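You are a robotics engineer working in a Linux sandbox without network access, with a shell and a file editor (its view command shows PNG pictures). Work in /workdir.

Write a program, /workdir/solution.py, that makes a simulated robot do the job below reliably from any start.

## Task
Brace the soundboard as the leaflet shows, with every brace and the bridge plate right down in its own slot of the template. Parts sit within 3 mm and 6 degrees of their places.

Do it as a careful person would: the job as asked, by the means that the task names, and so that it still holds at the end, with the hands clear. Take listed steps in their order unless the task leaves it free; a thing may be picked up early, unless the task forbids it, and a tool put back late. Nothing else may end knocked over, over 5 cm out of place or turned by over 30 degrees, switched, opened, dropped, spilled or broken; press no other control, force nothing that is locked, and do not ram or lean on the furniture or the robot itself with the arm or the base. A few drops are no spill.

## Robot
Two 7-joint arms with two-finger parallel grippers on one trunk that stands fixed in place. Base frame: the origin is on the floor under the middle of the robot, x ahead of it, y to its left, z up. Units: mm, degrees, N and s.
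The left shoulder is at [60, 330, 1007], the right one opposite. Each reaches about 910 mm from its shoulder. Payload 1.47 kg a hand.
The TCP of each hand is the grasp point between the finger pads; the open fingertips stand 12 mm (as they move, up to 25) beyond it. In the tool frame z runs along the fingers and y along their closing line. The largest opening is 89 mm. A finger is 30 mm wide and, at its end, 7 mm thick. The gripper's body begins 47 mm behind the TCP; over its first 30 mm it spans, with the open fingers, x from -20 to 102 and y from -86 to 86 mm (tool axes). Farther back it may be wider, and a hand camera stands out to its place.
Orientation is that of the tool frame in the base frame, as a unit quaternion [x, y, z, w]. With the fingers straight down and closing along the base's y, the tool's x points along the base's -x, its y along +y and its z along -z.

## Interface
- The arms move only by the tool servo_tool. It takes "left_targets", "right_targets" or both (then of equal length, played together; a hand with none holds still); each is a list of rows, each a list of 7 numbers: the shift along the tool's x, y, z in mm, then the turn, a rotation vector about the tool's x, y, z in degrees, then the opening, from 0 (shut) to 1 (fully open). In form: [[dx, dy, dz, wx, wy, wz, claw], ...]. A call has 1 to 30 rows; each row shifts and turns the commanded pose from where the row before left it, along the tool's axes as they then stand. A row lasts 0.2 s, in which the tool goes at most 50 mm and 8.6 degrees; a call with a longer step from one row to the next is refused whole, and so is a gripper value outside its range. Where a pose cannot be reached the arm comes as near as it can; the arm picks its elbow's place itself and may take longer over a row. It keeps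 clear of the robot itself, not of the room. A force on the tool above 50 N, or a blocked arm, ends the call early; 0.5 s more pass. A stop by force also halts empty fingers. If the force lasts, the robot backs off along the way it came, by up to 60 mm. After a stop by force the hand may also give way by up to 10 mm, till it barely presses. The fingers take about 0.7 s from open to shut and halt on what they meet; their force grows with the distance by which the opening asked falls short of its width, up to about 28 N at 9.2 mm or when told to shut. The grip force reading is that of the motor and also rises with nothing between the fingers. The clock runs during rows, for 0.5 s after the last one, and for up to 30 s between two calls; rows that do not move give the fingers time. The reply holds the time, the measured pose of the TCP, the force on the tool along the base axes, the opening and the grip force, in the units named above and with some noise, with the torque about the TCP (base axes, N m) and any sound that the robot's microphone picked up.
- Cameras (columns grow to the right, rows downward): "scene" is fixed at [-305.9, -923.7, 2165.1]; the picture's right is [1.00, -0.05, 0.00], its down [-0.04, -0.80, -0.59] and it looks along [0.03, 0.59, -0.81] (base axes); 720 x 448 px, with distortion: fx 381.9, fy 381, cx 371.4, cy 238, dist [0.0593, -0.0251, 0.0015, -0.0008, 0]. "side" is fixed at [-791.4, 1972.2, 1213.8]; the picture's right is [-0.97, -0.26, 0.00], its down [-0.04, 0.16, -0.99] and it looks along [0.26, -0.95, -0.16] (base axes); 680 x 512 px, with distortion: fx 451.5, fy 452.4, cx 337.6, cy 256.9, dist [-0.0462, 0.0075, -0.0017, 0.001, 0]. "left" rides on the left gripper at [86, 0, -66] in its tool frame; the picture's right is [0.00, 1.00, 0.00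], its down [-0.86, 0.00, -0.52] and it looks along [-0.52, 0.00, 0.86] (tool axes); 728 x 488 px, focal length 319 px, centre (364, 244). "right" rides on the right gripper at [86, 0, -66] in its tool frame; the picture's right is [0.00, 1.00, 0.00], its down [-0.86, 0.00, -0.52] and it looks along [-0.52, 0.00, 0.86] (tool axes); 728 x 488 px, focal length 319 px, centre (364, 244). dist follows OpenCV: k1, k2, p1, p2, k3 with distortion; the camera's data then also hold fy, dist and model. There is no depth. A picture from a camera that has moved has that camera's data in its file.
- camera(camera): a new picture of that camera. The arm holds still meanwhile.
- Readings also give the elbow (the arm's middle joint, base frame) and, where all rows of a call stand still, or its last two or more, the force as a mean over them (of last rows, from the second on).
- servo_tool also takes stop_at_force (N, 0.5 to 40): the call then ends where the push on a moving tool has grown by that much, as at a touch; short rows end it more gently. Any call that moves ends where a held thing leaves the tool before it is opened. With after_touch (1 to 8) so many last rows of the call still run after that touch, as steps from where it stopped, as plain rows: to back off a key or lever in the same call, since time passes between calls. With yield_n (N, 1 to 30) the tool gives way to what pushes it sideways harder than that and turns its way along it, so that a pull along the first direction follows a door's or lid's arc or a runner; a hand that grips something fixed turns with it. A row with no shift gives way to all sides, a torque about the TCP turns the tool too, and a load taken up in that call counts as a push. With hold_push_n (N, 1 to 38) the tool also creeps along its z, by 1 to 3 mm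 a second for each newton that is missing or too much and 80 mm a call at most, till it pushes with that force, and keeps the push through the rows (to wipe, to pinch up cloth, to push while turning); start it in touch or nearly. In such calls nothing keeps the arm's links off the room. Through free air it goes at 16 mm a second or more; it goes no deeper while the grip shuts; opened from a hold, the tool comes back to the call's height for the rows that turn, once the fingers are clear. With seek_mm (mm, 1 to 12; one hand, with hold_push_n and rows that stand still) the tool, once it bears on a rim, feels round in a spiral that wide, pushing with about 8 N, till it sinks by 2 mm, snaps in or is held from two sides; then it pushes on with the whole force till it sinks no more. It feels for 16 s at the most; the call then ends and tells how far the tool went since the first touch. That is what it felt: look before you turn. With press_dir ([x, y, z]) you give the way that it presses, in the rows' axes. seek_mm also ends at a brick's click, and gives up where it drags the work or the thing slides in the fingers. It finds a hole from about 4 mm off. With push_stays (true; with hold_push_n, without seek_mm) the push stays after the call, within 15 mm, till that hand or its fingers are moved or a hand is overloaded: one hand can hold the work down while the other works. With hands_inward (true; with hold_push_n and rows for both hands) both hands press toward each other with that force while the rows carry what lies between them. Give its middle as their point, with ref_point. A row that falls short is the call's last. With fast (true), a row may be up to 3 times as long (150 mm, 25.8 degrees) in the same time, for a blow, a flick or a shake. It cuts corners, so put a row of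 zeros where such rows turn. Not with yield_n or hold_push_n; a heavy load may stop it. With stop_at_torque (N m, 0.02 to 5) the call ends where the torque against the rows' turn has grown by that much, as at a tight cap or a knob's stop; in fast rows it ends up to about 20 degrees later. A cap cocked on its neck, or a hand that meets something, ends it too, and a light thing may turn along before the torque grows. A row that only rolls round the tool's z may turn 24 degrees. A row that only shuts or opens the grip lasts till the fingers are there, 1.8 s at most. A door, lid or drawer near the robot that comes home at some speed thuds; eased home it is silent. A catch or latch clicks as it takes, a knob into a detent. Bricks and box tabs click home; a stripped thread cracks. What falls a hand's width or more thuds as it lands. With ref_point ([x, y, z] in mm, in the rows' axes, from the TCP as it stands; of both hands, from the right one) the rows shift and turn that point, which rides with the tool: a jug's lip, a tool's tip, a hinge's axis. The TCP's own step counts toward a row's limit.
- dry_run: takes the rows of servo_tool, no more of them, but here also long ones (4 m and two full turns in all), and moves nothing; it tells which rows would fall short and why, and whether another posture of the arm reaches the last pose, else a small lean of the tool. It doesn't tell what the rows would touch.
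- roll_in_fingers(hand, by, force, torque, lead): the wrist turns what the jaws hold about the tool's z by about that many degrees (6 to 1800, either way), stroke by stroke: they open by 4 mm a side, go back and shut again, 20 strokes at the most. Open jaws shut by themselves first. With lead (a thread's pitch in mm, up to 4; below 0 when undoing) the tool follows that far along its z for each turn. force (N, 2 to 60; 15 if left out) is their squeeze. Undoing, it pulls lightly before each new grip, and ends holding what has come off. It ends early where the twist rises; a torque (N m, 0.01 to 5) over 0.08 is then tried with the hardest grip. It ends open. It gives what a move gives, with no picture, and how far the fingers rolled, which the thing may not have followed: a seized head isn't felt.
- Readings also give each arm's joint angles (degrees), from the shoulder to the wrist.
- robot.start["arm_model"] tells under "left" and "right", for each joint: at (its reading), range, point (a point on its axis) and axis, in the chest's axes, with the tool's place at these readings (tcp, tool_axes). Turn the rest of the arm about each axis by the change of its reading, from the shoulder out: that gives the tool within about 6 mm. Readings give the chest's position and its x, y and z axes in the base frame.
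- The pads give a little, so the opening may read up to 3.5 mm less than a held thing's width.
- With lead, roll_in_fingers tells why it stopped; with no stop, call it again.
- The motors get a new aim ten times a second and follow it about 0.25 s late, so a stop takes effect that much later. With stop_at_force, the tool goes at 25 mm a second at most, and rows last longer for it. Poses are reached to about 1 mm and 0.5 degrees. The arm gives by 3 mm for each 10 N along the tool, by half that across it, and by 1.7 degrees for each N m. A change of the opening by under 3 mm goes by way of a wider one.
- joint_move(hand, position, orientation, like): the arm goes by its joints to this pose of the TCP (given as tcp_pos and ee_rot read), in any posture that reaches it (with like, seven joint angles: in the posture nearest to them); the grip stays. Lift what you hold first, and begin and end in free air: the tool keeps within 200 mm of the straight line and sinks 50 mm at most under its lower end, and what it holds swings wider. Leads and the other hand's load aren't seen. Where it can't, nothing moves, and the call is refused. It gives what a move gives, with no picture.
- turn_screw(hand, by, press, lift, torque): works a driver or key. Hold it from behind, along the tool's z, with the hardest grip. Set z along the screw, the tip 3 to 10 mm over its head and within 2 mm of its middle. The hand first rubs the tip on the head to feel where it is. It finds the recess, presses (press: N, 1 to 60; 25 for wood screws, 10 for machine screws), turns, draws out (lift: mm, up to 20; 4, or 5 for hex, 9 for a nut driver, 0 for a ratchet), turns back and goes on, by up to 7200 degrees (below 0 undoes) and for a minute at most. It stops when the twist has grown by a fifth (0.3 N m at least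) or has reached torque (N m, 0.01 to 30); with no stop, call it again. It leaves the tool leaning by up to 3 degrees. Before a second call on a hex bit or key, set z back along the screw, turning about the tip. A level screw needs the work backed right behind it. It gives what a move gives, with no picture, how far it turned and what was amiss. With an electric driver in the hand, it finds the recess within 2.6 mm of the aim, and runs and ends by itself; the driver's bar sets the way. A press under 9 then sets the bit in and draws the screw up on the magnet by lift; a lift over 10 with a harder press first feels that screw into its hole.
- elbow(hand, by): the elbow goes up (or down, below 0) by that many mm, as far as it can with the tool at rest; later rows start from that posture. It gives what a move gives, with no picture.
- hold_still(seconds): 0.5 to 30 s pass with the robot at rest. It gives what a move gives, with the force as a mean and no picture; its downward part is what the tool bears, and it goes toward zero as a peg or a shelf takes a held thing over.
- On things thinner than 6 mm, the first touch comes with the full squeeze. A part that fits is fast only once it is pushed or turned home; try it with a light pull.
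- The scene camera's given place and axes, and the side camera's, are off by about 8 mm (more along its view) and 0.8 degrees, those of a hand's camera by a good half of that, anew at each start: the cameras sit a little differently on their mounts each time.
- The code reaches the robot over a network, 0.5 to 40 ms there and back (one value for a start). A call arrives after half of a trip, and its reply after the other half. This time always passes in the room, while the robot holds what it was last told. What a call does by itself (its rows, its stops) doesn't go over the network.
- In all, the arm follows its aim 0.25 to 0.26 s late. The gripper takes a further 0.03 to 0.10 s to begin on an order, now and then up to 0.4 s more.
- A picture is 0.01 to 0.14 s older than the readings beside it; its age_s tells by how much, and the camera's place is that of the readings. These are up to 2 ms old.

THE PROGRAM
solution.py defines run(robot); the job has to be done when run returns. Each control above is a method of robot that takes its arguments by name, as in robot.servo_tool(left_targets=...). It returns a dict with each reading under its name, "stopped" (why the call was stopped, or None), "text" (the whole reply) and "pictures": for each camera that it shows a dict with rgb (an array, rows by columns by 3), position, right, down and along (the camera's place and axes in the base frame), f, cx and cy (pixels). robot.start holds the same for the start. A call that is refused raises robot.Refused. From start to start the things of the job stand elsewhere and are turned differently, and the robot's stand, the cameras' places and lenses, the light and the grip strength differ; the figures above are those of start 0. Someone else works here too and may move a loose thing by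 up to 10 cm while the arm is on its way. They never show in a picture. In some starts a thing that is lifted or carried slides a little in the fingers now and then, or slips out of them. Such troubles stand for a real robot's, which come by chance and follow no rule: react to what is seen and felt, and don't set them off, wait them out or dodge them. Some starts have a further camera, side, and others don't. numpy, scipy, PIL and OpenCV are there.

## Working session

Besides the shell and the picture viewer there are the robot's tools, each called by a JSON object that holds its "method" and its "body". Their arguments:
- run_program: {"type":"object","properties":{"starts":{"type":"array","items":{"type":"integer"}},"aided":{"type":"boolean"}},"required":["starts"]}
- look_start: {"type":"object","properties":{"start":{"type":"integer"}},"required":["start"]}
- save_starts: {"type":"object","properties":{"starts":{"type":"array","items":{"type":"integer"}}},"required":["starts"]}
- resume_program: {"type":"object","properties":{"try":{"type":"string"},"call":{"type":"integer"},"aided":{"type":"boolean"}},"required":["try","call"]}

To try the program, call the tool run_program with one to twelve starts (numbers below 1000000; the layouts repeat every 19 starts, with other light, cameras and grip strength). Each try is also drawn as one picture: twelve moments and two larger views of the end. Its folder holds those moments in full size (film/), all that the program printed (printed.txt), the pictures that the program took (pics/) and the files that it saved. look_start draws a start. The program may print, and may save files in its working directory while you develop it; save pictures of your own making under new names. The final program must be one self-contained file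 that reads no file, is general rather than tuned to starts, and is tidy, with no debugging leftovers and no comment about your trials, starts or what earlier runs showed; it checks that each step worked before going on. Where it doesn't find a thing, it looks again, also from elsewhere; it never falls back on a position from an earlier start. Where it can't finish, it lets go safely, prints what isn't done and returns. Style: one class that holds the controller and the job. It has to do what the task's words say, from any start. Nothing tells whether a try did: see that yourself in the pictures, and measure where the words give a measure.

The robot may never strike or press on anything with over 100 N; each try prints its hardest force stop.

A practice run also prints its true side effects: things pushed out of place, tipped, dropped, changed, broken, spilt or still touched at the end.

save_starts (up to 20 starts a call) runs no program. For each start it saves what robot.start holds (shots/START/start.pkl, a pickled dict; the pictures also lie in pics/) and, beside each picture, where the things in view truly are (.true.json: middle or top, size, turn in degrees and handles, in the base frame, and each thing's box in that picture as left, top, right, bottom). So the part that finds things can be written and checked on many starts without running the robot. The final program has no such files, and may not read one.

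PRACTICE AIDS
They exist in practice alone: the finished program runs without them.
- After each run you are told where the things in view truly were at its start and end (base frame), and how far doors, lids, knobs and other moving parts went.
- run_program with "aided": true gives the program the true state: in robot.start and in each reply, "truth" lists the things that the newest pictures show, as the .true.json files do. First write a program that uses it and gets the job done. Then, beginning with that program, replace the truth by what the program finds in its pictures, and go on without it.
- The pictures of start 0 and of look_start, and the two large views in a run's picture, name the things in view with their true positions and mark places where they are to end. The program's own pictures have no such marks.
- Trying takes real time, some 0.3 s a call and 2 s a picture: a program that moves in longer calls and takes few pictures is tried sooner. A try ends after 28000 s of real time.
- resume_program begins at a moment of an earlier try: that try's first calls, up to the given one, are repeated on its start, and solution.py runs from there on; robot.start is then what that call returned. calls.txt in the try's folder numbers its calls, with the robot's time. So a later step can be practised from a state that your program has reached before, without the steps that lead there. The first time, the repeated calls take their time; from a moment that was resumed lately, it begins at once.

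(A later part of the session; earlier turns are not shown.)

View /workdir/v/a.png

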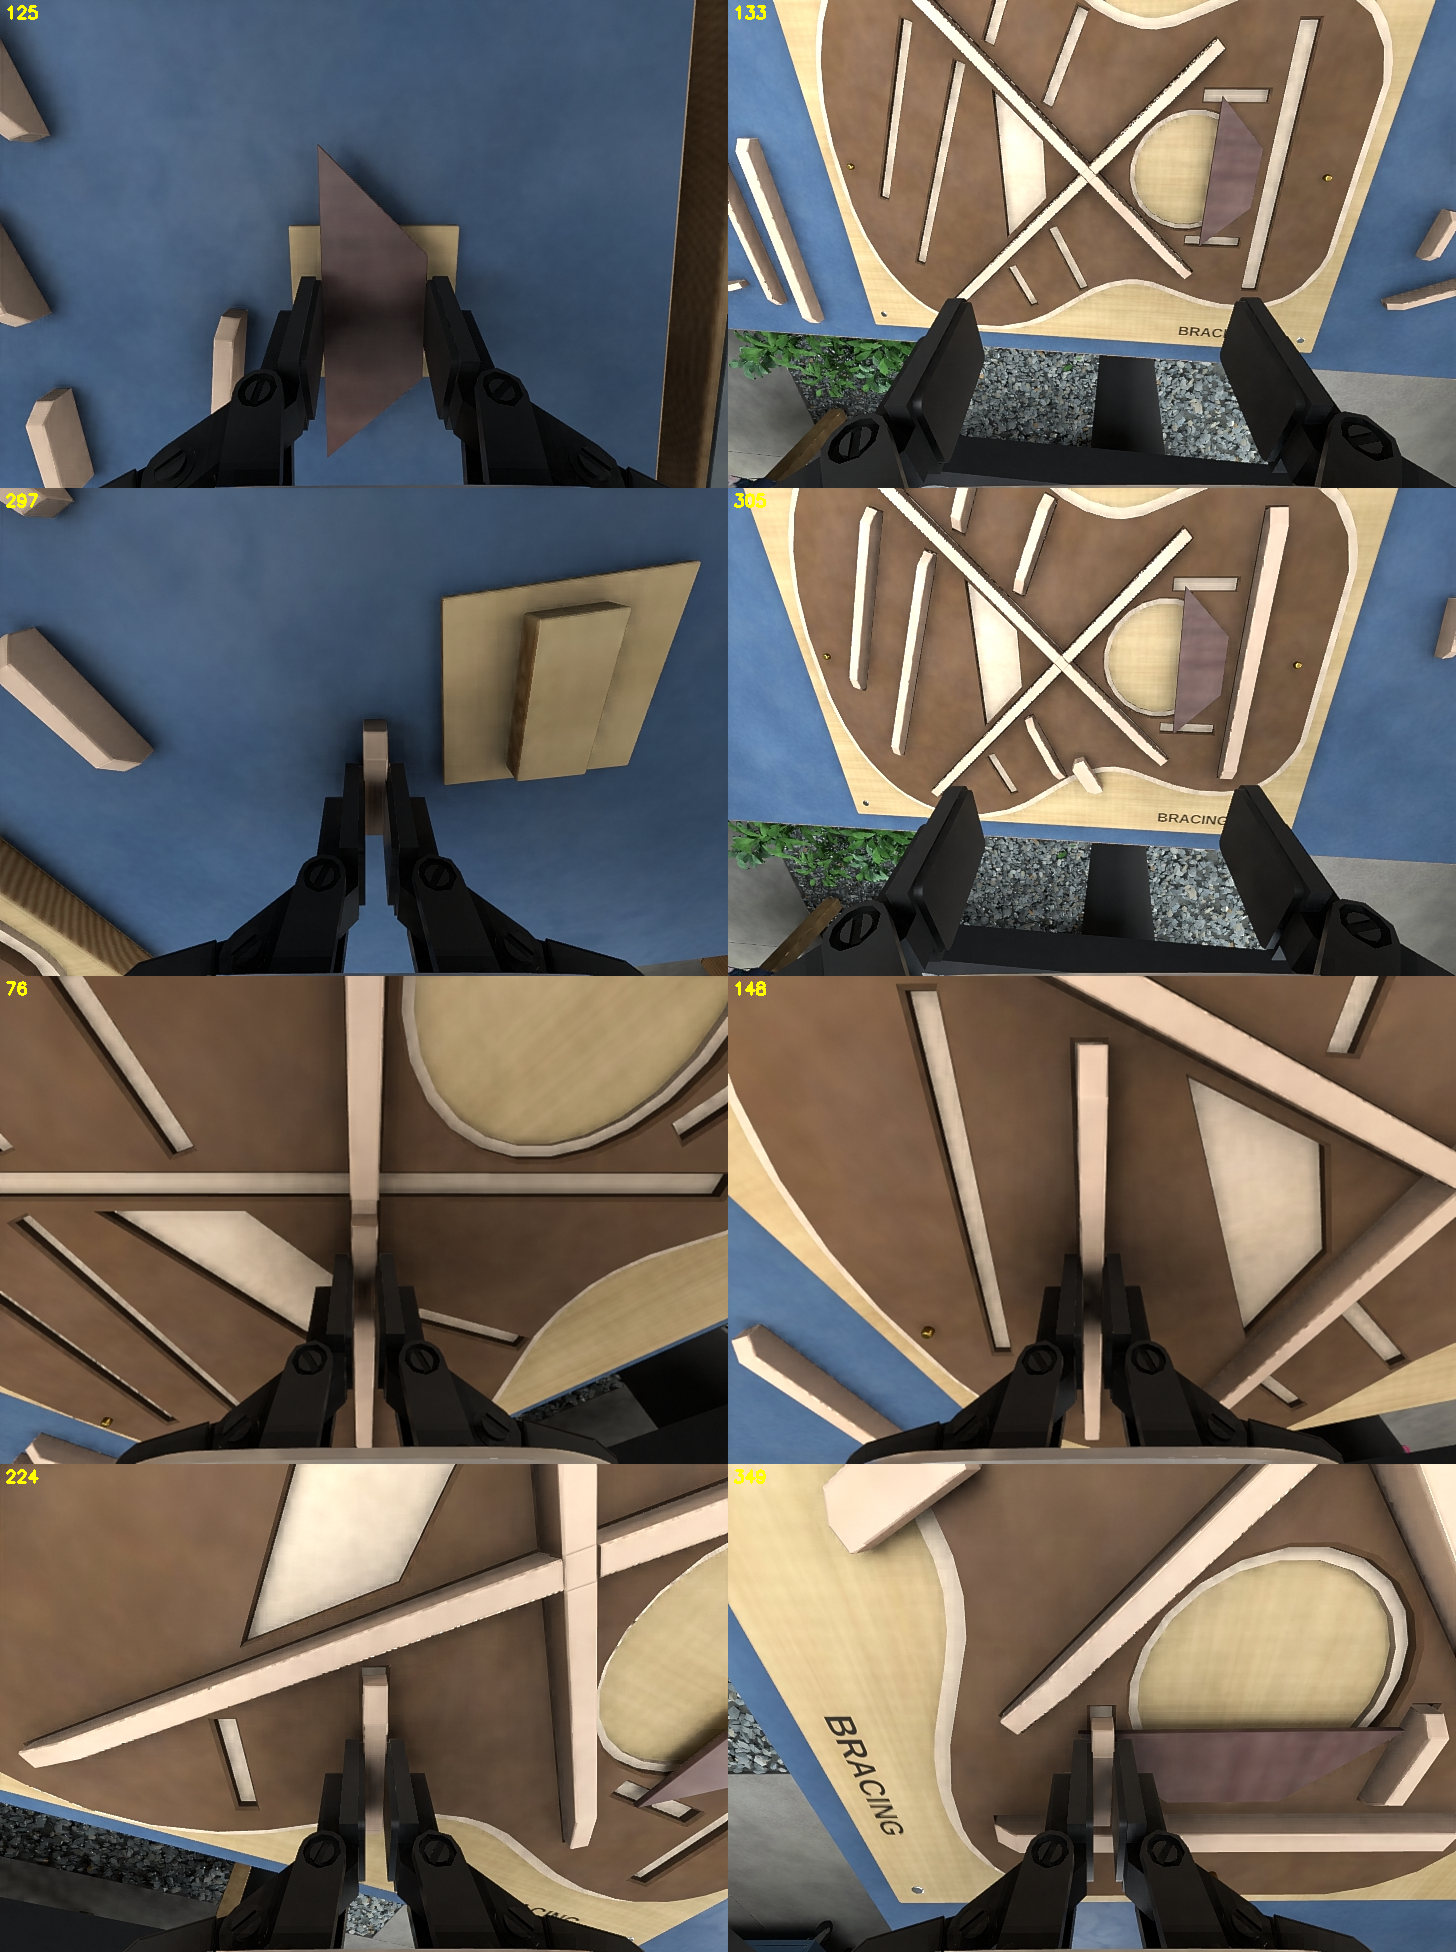

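```bash
cd /workdir && wc -l core.py && sed -n 1,420p core.py
```

```text
826 core.py
"""Braces a guitar soundboard in the order of the leaflet.

Poses are 4x4 matrices in the template's frame: its origin is where the two long slots cross, on
the slots' floor, x points away from the robot and z up. A part's frame lies in the middle of its
underside, with x along it. Lengths are in mm, angles in degrees.
"""
import functools
import itertools
from types import SimpleNamespace as Record

import cv2
import numpy as np
from numpy.linalg import inv, norm
from scipy.optimize import least_squares
from scipy.spatial.transform import Rotation

NOTCHED, BRIDGING, PLATE = "notched brace", "bridging brace", "bridge plate"
# Length, width, height, length of the tapers and height of the ends.
SIZES = {
    NOTCHED: (356, 9, 16.7, 30, 9.8),
    BRIDGING: (356, 9, 16.7, 30, 9.8),
    PLATE: (132, 40, 3, 40, 0),
    "long tone bar": (205, 8, 16, 12.3, 8.6),
    "short tone bar": (160, 8, 16, 12.3, 8.6),
    "finger brace": (74, 8, 16, 10.3, 8.8),
    "wide brace": (230, 13, 16, 12.5, 9.2),
    "stub brace": (50, 8, 16, 7, 8.9),
}
NOTCH_AT, NOTCH_WIDTH = 37.0, 10.0
# The template's slots in the leaflet's order: part, x, y, yaw.
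SLOTS = [
    (NOTCHED, -26.15, 26.15, -45),
    (BRIDGING, 26.15, 26.15, -135),
    (PLATE, 0, 63, 0),
    ("long tone bar", -7.36, 147.59, 158.55),
    ("short tone bar", 43.47, 179.25, 158.55),
    ("finger brace", 90.6, 21.47, 155.17),
    ("finger brace", -90.6, 21.47, -155.17),
    ("wide brace", 0, -163.16, 0),
    ("stub brace", 125.68, 72.52, 155.17),
    ("stub brace", -125.68, 72.52, -155.17),
    ("stub brace", 64.05, -119.1, 90),
    ("stub brace", -64.05, -119.1, 90),
]
# Heights above the slots' floor.
BENCH, REST, BOARD, SLOT_WALL, TEMPLATE = -21.0, -7.0, -3.0, 3.25, 4.6
BOARD_X, BOARD_Y = (-196, 196), (-249, 268.5)
LEAFLET_X = 215
CARRY_HEIGHT = 36

HANDS = {"left": 1, "right": -1}
FULL_OPENING = 89.0
FINGER_HALF_WIDTH, FINGER_THICKNESS = 15.0, 7.0
WRIST_TO_TCP, WRIST_OFFSET, MAX_STRETCH = 247.0, 76.0, 638.0
CAMERA_MOUNT = np.array([[0, -0.8563, -0.5165, 86], [1, 0, 0, 0], [0, -0.5165, 0.8563, -66], [0, 0, 0, 1]])


def pose(at=(0, 0, 0), yaw=0, pitch=0, roll=0):
    matrix = np.eye(4)
    matrix[:3, :3] = Rotation.from_euler("ZYX", [yaw, pitch, roll], degrees=True).as_matrix()
    matrix[:3, 3] = at
    return matrix


def twist(vector):
    """The pose for a shift followed by a rotation vector."""
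    matrix = np.eye(4)
    matrix[:3, :3] = cv2.Rodrigues(np.radians(np.asarray(vector[3:], float)))[0]
    matrix[:3, 3] = vector[:3]
    return matrix


def untwist(matrix):
    return np.r_[matrix[:3, 3], Rotation.from_matrix(matrix[:3, :3]).as_rotvec(degrees=True)]


def apply(matrix, points):
    return np.asarray(points, float) @ matrix[:3, :3].T + matrix[:3, 3]


def raised(matrix, by):
    return pose((0, 0, by)) @ matrix


def wrap(angle):
    return (angle + 180) % 360 - 180


def bearing(vector):
    return np.degrees(np.arctan2(vector[1], vector[0]))


def tool_pose(at, heading, tilt=0):
    """Fingers down with the camera toward the heading; a positive tilt lifts the camera's side."""
    return pose(at, heading, -tilt, 180)


def heading_of(tool):
    return wrap(bearing(tool[:2, 1]) + 90)


def fingertip(opening):
    """How far the fingertips stand beyond the TCP."""
    return np.sqrt(55 ** 2 - (opening - 18) ** 2 / 4) - 30


def project(view, points):
    """Pixels of points given in the camera's frame."""
    return view.centre + view.f * points[..., :2] / np.maximum(points[..., 2:], 1)


def sample(image, pixels, outside=0.0):
    pixels = pixels.astype(np.float32)
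    return cv2.remap(image, pixels[..., 0], pixels[..., 1], cv2.INTER_LINEAR, borderValue=outside)


def grid(xs, ys, z):
    x, y = np.meshgrid(xs, ys)
    return np.stack([x, y, np.full(x.shape, float(z))], -1)


def plan_outline(kind, margin=0.0):
    """A part's outline from above, counterclockwise."""
    length, width, _, taper, _ = SIZES[kind]
    x, y = length / 2 + margin, width / 2 + margin
    if kind == PLATE:
        return np.array([(taper - x + 0.6 * margin, -y), (x - taper - 0.6 * margin, -y),
                         (x + 1.4 * margin, y), (-x - 1.4 * margin, y)])
    return np.array([(-x, -y), (x, -y), (x, y), (-x, y)])


def spread(start, end, spacing, inset):
    length = norm(end - start)
    inset = min(inset, length / 3)
    steps = np.linspace(inset, length - inset, int(np.clip(length / spacing, 3, 100))) / length
    return start + steps[:, None] * (end - start)


@functools.lru_cache(None)
def solid_edges(kind):
    """Points on a part's edges, the edges' directions and the normals of the two faces at each."""
    length, width, height, taper, end = SIZES[kind]
    if kind == PLATE:
        ring, depth = np.c_[plan_outline(kind), np.zeros(4)], np.array([0.0, 0, height])
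    else:
        x = length / 2
        profile = [(-x, 0), (x, 0), (x, end), (x - taper, height), (taper - x, height), (-x, end)]
        ring, depth = np.array([(u, width / 2, h) for u, h in profile]), np.array([0.0, -width, 0])
    cap, following = depth / norm(depth), np.roll(ring, -1, 0)
    sides = np.cross(following - ring, cap)
    sides /= norm(sides, axis=1, keepdims=True)
    rows = []
    for a, b, side, before in zip(ring, following, sides, np.roll(sides, 1, 0)):
        for start, stop, faces in ((a, b, (side, -cap)), (a + depth, b + depth, (side, cap)),
                                   (a, a + depth, (side, before))):
            rows += [(p, (stop - start) / norm(stop - start), *faces) for p in spread(start, stop, 3, 2)]
    return np.array(rows).transpose(1, 0, 2)


def outline_edges(kind, eye, up):
    """A part's outline as seen from eye: points, directions along and directions outward."""
    points, along, first, second = solid_edges(kind)
    keep = (((eye - points) * first).sum(1) > 0) != (((eye - points) * second).sum(1) > 0)
    return points[keep], along[keep], (first + second)[keep]


def top_edges(kind, eye, up):
    """The rims of a part's upward faces, which are lit best."""
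    points, along, first, second = solid_edges(kind)
    swap = (second @ up > first @ up)[:, None]
    upper, lower = np.where(swap, second, first), np.where(swap, first, second)
    sight = (eye - points) / norm(eye - points, axis=1, keepdims=True)
    keep = (upper @ up > 0.6) & ((upper - lower) @ up > 0.5) & ((sight * upper).sum(1) > 0.25)
    outward = lower - upper * (lower * upper).sum(1, keepdims=True)
    return points[keep], along[keep], outward[keep]


@functools.lru_cache(None)
def slot_rims():
    rows = []
    for kind, x, y, yaw in SLOTS:
        ring = apply(pose((x, y, 0), yaw), np.c_[plan_outline(kind, 0.5), np.zeros(4)])
        for a, b in zip(ring, np.roll(ring, -1, 0)):
            along = (b - a) / norm(b - a)
            rows += [(p, along, np.cross(along, (0, 0, 1))) for p in spread(a, b, 5, 4) if norm(p) > 16]
    return np.array(rows).transpose(1, 0, 2)


def slot_edges(eye, up):
    """Where the slots' floor ends for the eye: under a near wall's top, at a far wall's foot."""
    points, along, outward = slot_rims()
    slant = ((eye - points) * outward).sum(1) / eye[2]
    points = points + np.outer(slant > 0, (0, 0, SLOT_WALL))
    keep = (slant < 0.9) & (slant > -1.2)
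    return points[keep], along[keep], outward[keep]


def cues_for(kind, on_bench):
    """The edges by which a part is recognised, each with the signal that falls off across them."""
    outline, top = functools.partial(outline_edges, kind), functools.partial(top_edges, kind)
    return [(outline, "purple") if kind == PLATE else (top, "pale")] + [(outline, "warm")] * on_bench


def trace(view, image, to_camera, edges, reach):
    """Seeks across each model edge, within reach mm, the place where the image falls off most."""
    points, along, outward = edges
    local = apply(to_camera, points)
    pixels = project(view, local)
    seen = (local[:, 2] > 25) & (sample(view.clear, pixels[None])[0] > 0.99) if len(points) else []
    if not np.any(seen):
        return None
    points, pixels, scale = points[seen], pixels[seen], view.f / local[seen, 2]
    tangent = project(view, apply(to_camera, points + along[seen])) - pixels
    tangent /= norm(tangent, axis=1, keepdims=True) + 1e-9
    normal = tangent[:, ::-1] * (1, -1)
    away = project(view, apply(to_camera, points + outward[seen])) - pixels
    normal *= np.sign((normal * away).sum(1, keepdims=True))
    span = np.maximum(reach * scale, 1.8)
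    offsets = span[:, None] * np.linspace(-1, 1, 33)
    line = pixels[:, None] + offsets[..., None] * normal[:, None]
    fall = sum(sample(image, line + (k * tangent - normal)[:, None])
               - sample(image, line + (k * tangent + normal)[:, None]) for k in (-1, 0, 1)) / 3
    peak, rows = fall.argmax(1), np.arange(len(fall))
    found = (peak > 0) & (peak < 32) & (fall.max(1) > 0.04)
    peak = np.clip(peak, 1, 31)
    a, b, c = (fall[rows, peak + k] for k in (-1, 0, 1))
    offset = offsets[rows, peak] + span / 32 * np.clip((a - c) / np.minimum(a - 2 * b + c, -1e-6), -1, 1)
    return Record(view=view, points=points, normal=normal, scale=scale, found=found, offset=offset,
                  pixels=pixels + offset[:, None] * normal)


def fit_edges(cues, guess, views, freedom, reaches=(3, 1.5, 1)):
    """Moves a model till its edges lie on those of the pictures.

    freedom says how far each of the pose's six components may be off. Gives the pose, the share
    of the best cue's points in view that the pictures bear out, and the number of such points.
    """
    freedom = np.asarray(freedom, float)
    free, change = freedom > 0, np.zeros(6)

    def traces(model, signal, reach):
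        placed = guess @ twist(change)
        for view in views:
            to_camera = inv(view.camera) @ placed
            edges = model(inv(to_camera)[:3, 3], placed[2, :3])
            result = trace(view, getattr(view, signal), to_camera, edges, reach)
            if result:
                yield result

    def residuals(values, seen, softness):
        change[free] = values
        placed = guess @ twist(change)
        errors = [((project(t.view, apply(inv(t.view.camera) @ placed, t.points)) - t.pixels)
                   * t.normal).sum(1)[t.found] / softness for t in seen]
        return np.concatenate(errors + [values / freedom[free]])

    for reach in reaches:
        arguments = ([t for cue in cues for t in traces(*cue, reach)], 0.25 + 0.15 * reach)
        change[free] = least_squares(residuals, change[free], args=arguments, loss="soft_l1", max_nfev=12).x
    verdicts = [[good for t in traces(*cue, 1.5) for good in t.found & (np.abs(t.offset) < 0.6 + 0.35 * t.scale)]
                for cue in cues]
    return Record(pose=guess @ twist(change), support=max(sum(v) / max(len(v), 1) for v in verdicts),
                  count=int(max(map(sum, verdicts))))


def opened(mask, size):
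    return cv2.morphologyEx(mask.astype(np.uint8), cv2.MORPH_OPEN, np.ones((size, size)))


def blobs(mask, places):
    """The places of each patch of a mask; patches a notch's width apart count as one."""
    count, labels = cv2.connectedComponents(cv2.dilate(mask, np.ones((15, 15))))
    return [places[(labels == label) & (mask > 0)] for label in range(1, count)]


def bars(points):
    """Splits points of a plan into straight bars and yields each one's pose, length and width."""
    turns = np.radians(np.arange(0, 180))
    while len(points) > 120:
        across = points @ np.array([-np.sin(turns), np.cos(turns)])
        low = across.min(0)
        counts = [np.convolve(np.bincount(column.astype(int), minlength=9), np.ones(9), "valid")
                  for column in (across - low).T]
        best = int(np.argmax([c.max() for c in counts]))
        member = np.abs(across[:, best] - low[best] - counts[best].argmax() - 4.5) < 6
        for _ in range(3):
            centre = points[member].mean(0)
            axes = np.linalg.svd(points[member] - centre, full_matrices=False)[2]
            u, v = ((points - centre) @ axes.T).T
            inside = np.sort(u[np.abs(v) < 4])
            run, bridged = (max(np.split(inside, np.flatnonzero(np.diff(inside) > gap) + 1), key=len)
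                            for gap in (3, NOTCH_WIDTH + 5))
            if abs(np.ptp(bridged) - SIZES[BRIDGING][0]) < 10:
                run = bridged
            member = (np.abs(v) < 11) & (u >= run[0] - 2) & (u <= run[-1] + 2)
        length = run[-1] - run[0] + 1
        yield centre + axes[0] * (run[0] + run[-1]) / 2, bearing(axes[0]), length, member.sum() / length
        points = points[~member]


class Bracer:
    """Finds the template and the parts with the hand cameras and sets each part into its slot."""

    def __init__(self, robot):
        self.robot = robot
        self.readings = dict(robot.start)
        self.opening = {hand: FULL_OPENING for hand in HANDS}
        self.mount = {hand: CAMERA_MOUNT.copy() for hand in HANDS}
        self.shoulder = {hand: np.add(robot.start["chest position"], robot.start["arm_model"][hand]["point"][0])
                         for hand in HANDS}
        self.template = {hand: np.eye(4) for hand in HANDS}
        self.aim = {hand: self.measured(hand) for hand in HANDS}
        self.parked = set()
        self.loose = []
        self.placed = []
        self.rest = None

    # ---- Moving ----

    def measured(self, hand):
        """The tool's pose in the base frame."""
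        matrix = np.eye(4)
        matrix[:3, :3] = Rotation.from_quat(self.readings[hand + "_ee_rot"]).as_matrix()
        matrix[:3, 3] = self.readings[hand + "_tcp_pos"]
        return matrix

    def tool(self, hand):
        return inv(self.template[hand]) @ self.measured(hand)

    def azimuth(self, hand, target):
        return bearing(target[:3, 3] - self.shoulder[hand])

    def strain(self, hand, tool):
        """How far the arm stretches and the wrist rolls for a pose of the tool."""
        target = self.template[hand] @ tool
        wrist = target[:3, 3] - WRIST_TO_TCP * target[:3, 2] - self.shoulder[hand]
        axial = wrist @ target[:3, 2]
        stretch = np.hypot(axial, np.sqrt(wrist @ wrist - axial ** 2) - WRIST_OFFSET)
        return stretch, abs(wrap(heading_of(target) - self.azimuth(hand, target)))

    def rows(self, hand, targets, step, turn):
        """Rows that take the tool through the targets without passing the wrist's end stop."""
        here = self.aim[hand]
        facing = self.azimuth(hand, here) + HANDS[hand] * self.readings[hand + "_joint angles"][6]
        heading = facing + wrap(heading_of(here) - facing)
        rows = []
        for target in targets:
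            start, target = here, self.template[hand] @ target
            azimuth = self.azimuth(hand, target)
            swing = wrap(heading_of(target) - heading)
            if abs(heading + swing - azimuth) > 190:
                swing -= 360 * np.sign(heading + swing - azimuth)
            lean = untwist(inv(start) @ pose(yaw=-swing) @ target)[3:]
            shift = target[:3, 3] - start[:3, 3]
            count = int(np.ceil(max(norm(shift) / step, (abs(swing) + norm(lean)) / turn, 1)))
            for share in np.arange(1, count + 1) / count:
                there = pose(yaw=share * swing) @ start @ twist(np.r_[0, 0, 0, share * lean])
                there[:3, 3] = start[:3, 3] + share * shift
                rows.append([*map(float, untwist(inv(here) @ there)), self.opening[hand] / FULL_OPENING])
                here = there
            heading += swing
        return rows

    def servo(self, hand, rows, **options):
        """Plays rows and keeps track of the commanded pose; tells whether they ran to their end."""
        for first in range(0, len(rows), 30):
            batch = rows[first:first + 30]
            self.readings.update(self.robot.servo_tool(**{hand + "_targets": batch}, **options))
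            path = list(itertools.accumulate([twist(row[:6]) for row in batch], np.matmul, initial=self.aim[hand]))
            actual = self.measured(hand)
            if self.readings["stopped"]:
                line = [a @ twist(share * np.array(row[:6])) for a, row in zip(path, batch) for share in np.linspace(0, 1, 9)]
                path.append(min(line, key=lambda point: norm(point[:3, 3] - actual[:3, 3])))
            error = untwist(inv(path[-1]) @ actual)
            astray = norm(error[:3]) > 4 or norm(error[3:]) > 2
            self.aim[hand] = actual if astray else path[-1] @ twist(error * (0 if options else 0.35))
            if self.readings["stopped"] or astray:
                return False
        return True

    def move(self, hand, *targets, opening=None, step=40.0, turn=8.0, **options):
        """Takes the tool through the targets; tells whether it got to the last one."""
        if opening is not None:
            self.opening[hand] = opening
        self.parked.discard(hand)
        through = self.servo(hand, self.rows(hand, targets, step, turn), **options)
        error = untwist(inv(targets[-1]) @ self.tool(hand))  # dbg
        dbg("move", hand, P(self.tool(hand)), "err", error, "F", self.readings[hand + "_force"], "w", self.readings[hand + "_gripper_width"], "q7", self.readings[hand + "_joint angles"][6], "t", self.readings["time_s"], (self.readings["stopped"] or "")[:60])  # dbg
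        return through

    def set_fingers(self, hand, opening):
        self.opening[hand] = opening
        self.readings.update(self.robot.servo_tool(**{hand + "_targets": [[0, 0, 0, 0, 0, 0, opening / FULL_OPENING]] * 2}))

    def reachable(self, hand, *targets):
        rows = self.rows(hand, targets, 200, 45)
        text = self.robot.dry_run(**{hand + "_targets": rows})["text"]
        if "fall short" in text: dbg("dry", text)  # dbg
        return "fall short" not in text

    def park(self, hand):
        """Takes an arm up and aside, out of the other one's way."""
        if hand not in self.parked:
            aside = tool_pose(self.shoulder[hand] + (300, 260 * HANDS[hand], 10), 0)
            self.travel(hand, inv(self.template[hand]) @ aside)
            self.parked.add(hand)

    def use(self, hand):
        for other in HANDS:
            if other != hand:
                self.park(other)

    def travel(self, hand, target, opening=FULL_OPENING):
        """Takes the empty hand to a pose, clear above everything that lies on the bench."""
        here = self.tool(hand)
        stops = [raised(end, 75 - end[2, 3]) for end in (here, target) if end[2, 3] < 70]
        return self.move(hand, *stops, target, opening=opening)

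    # ---- Seeing ----
```

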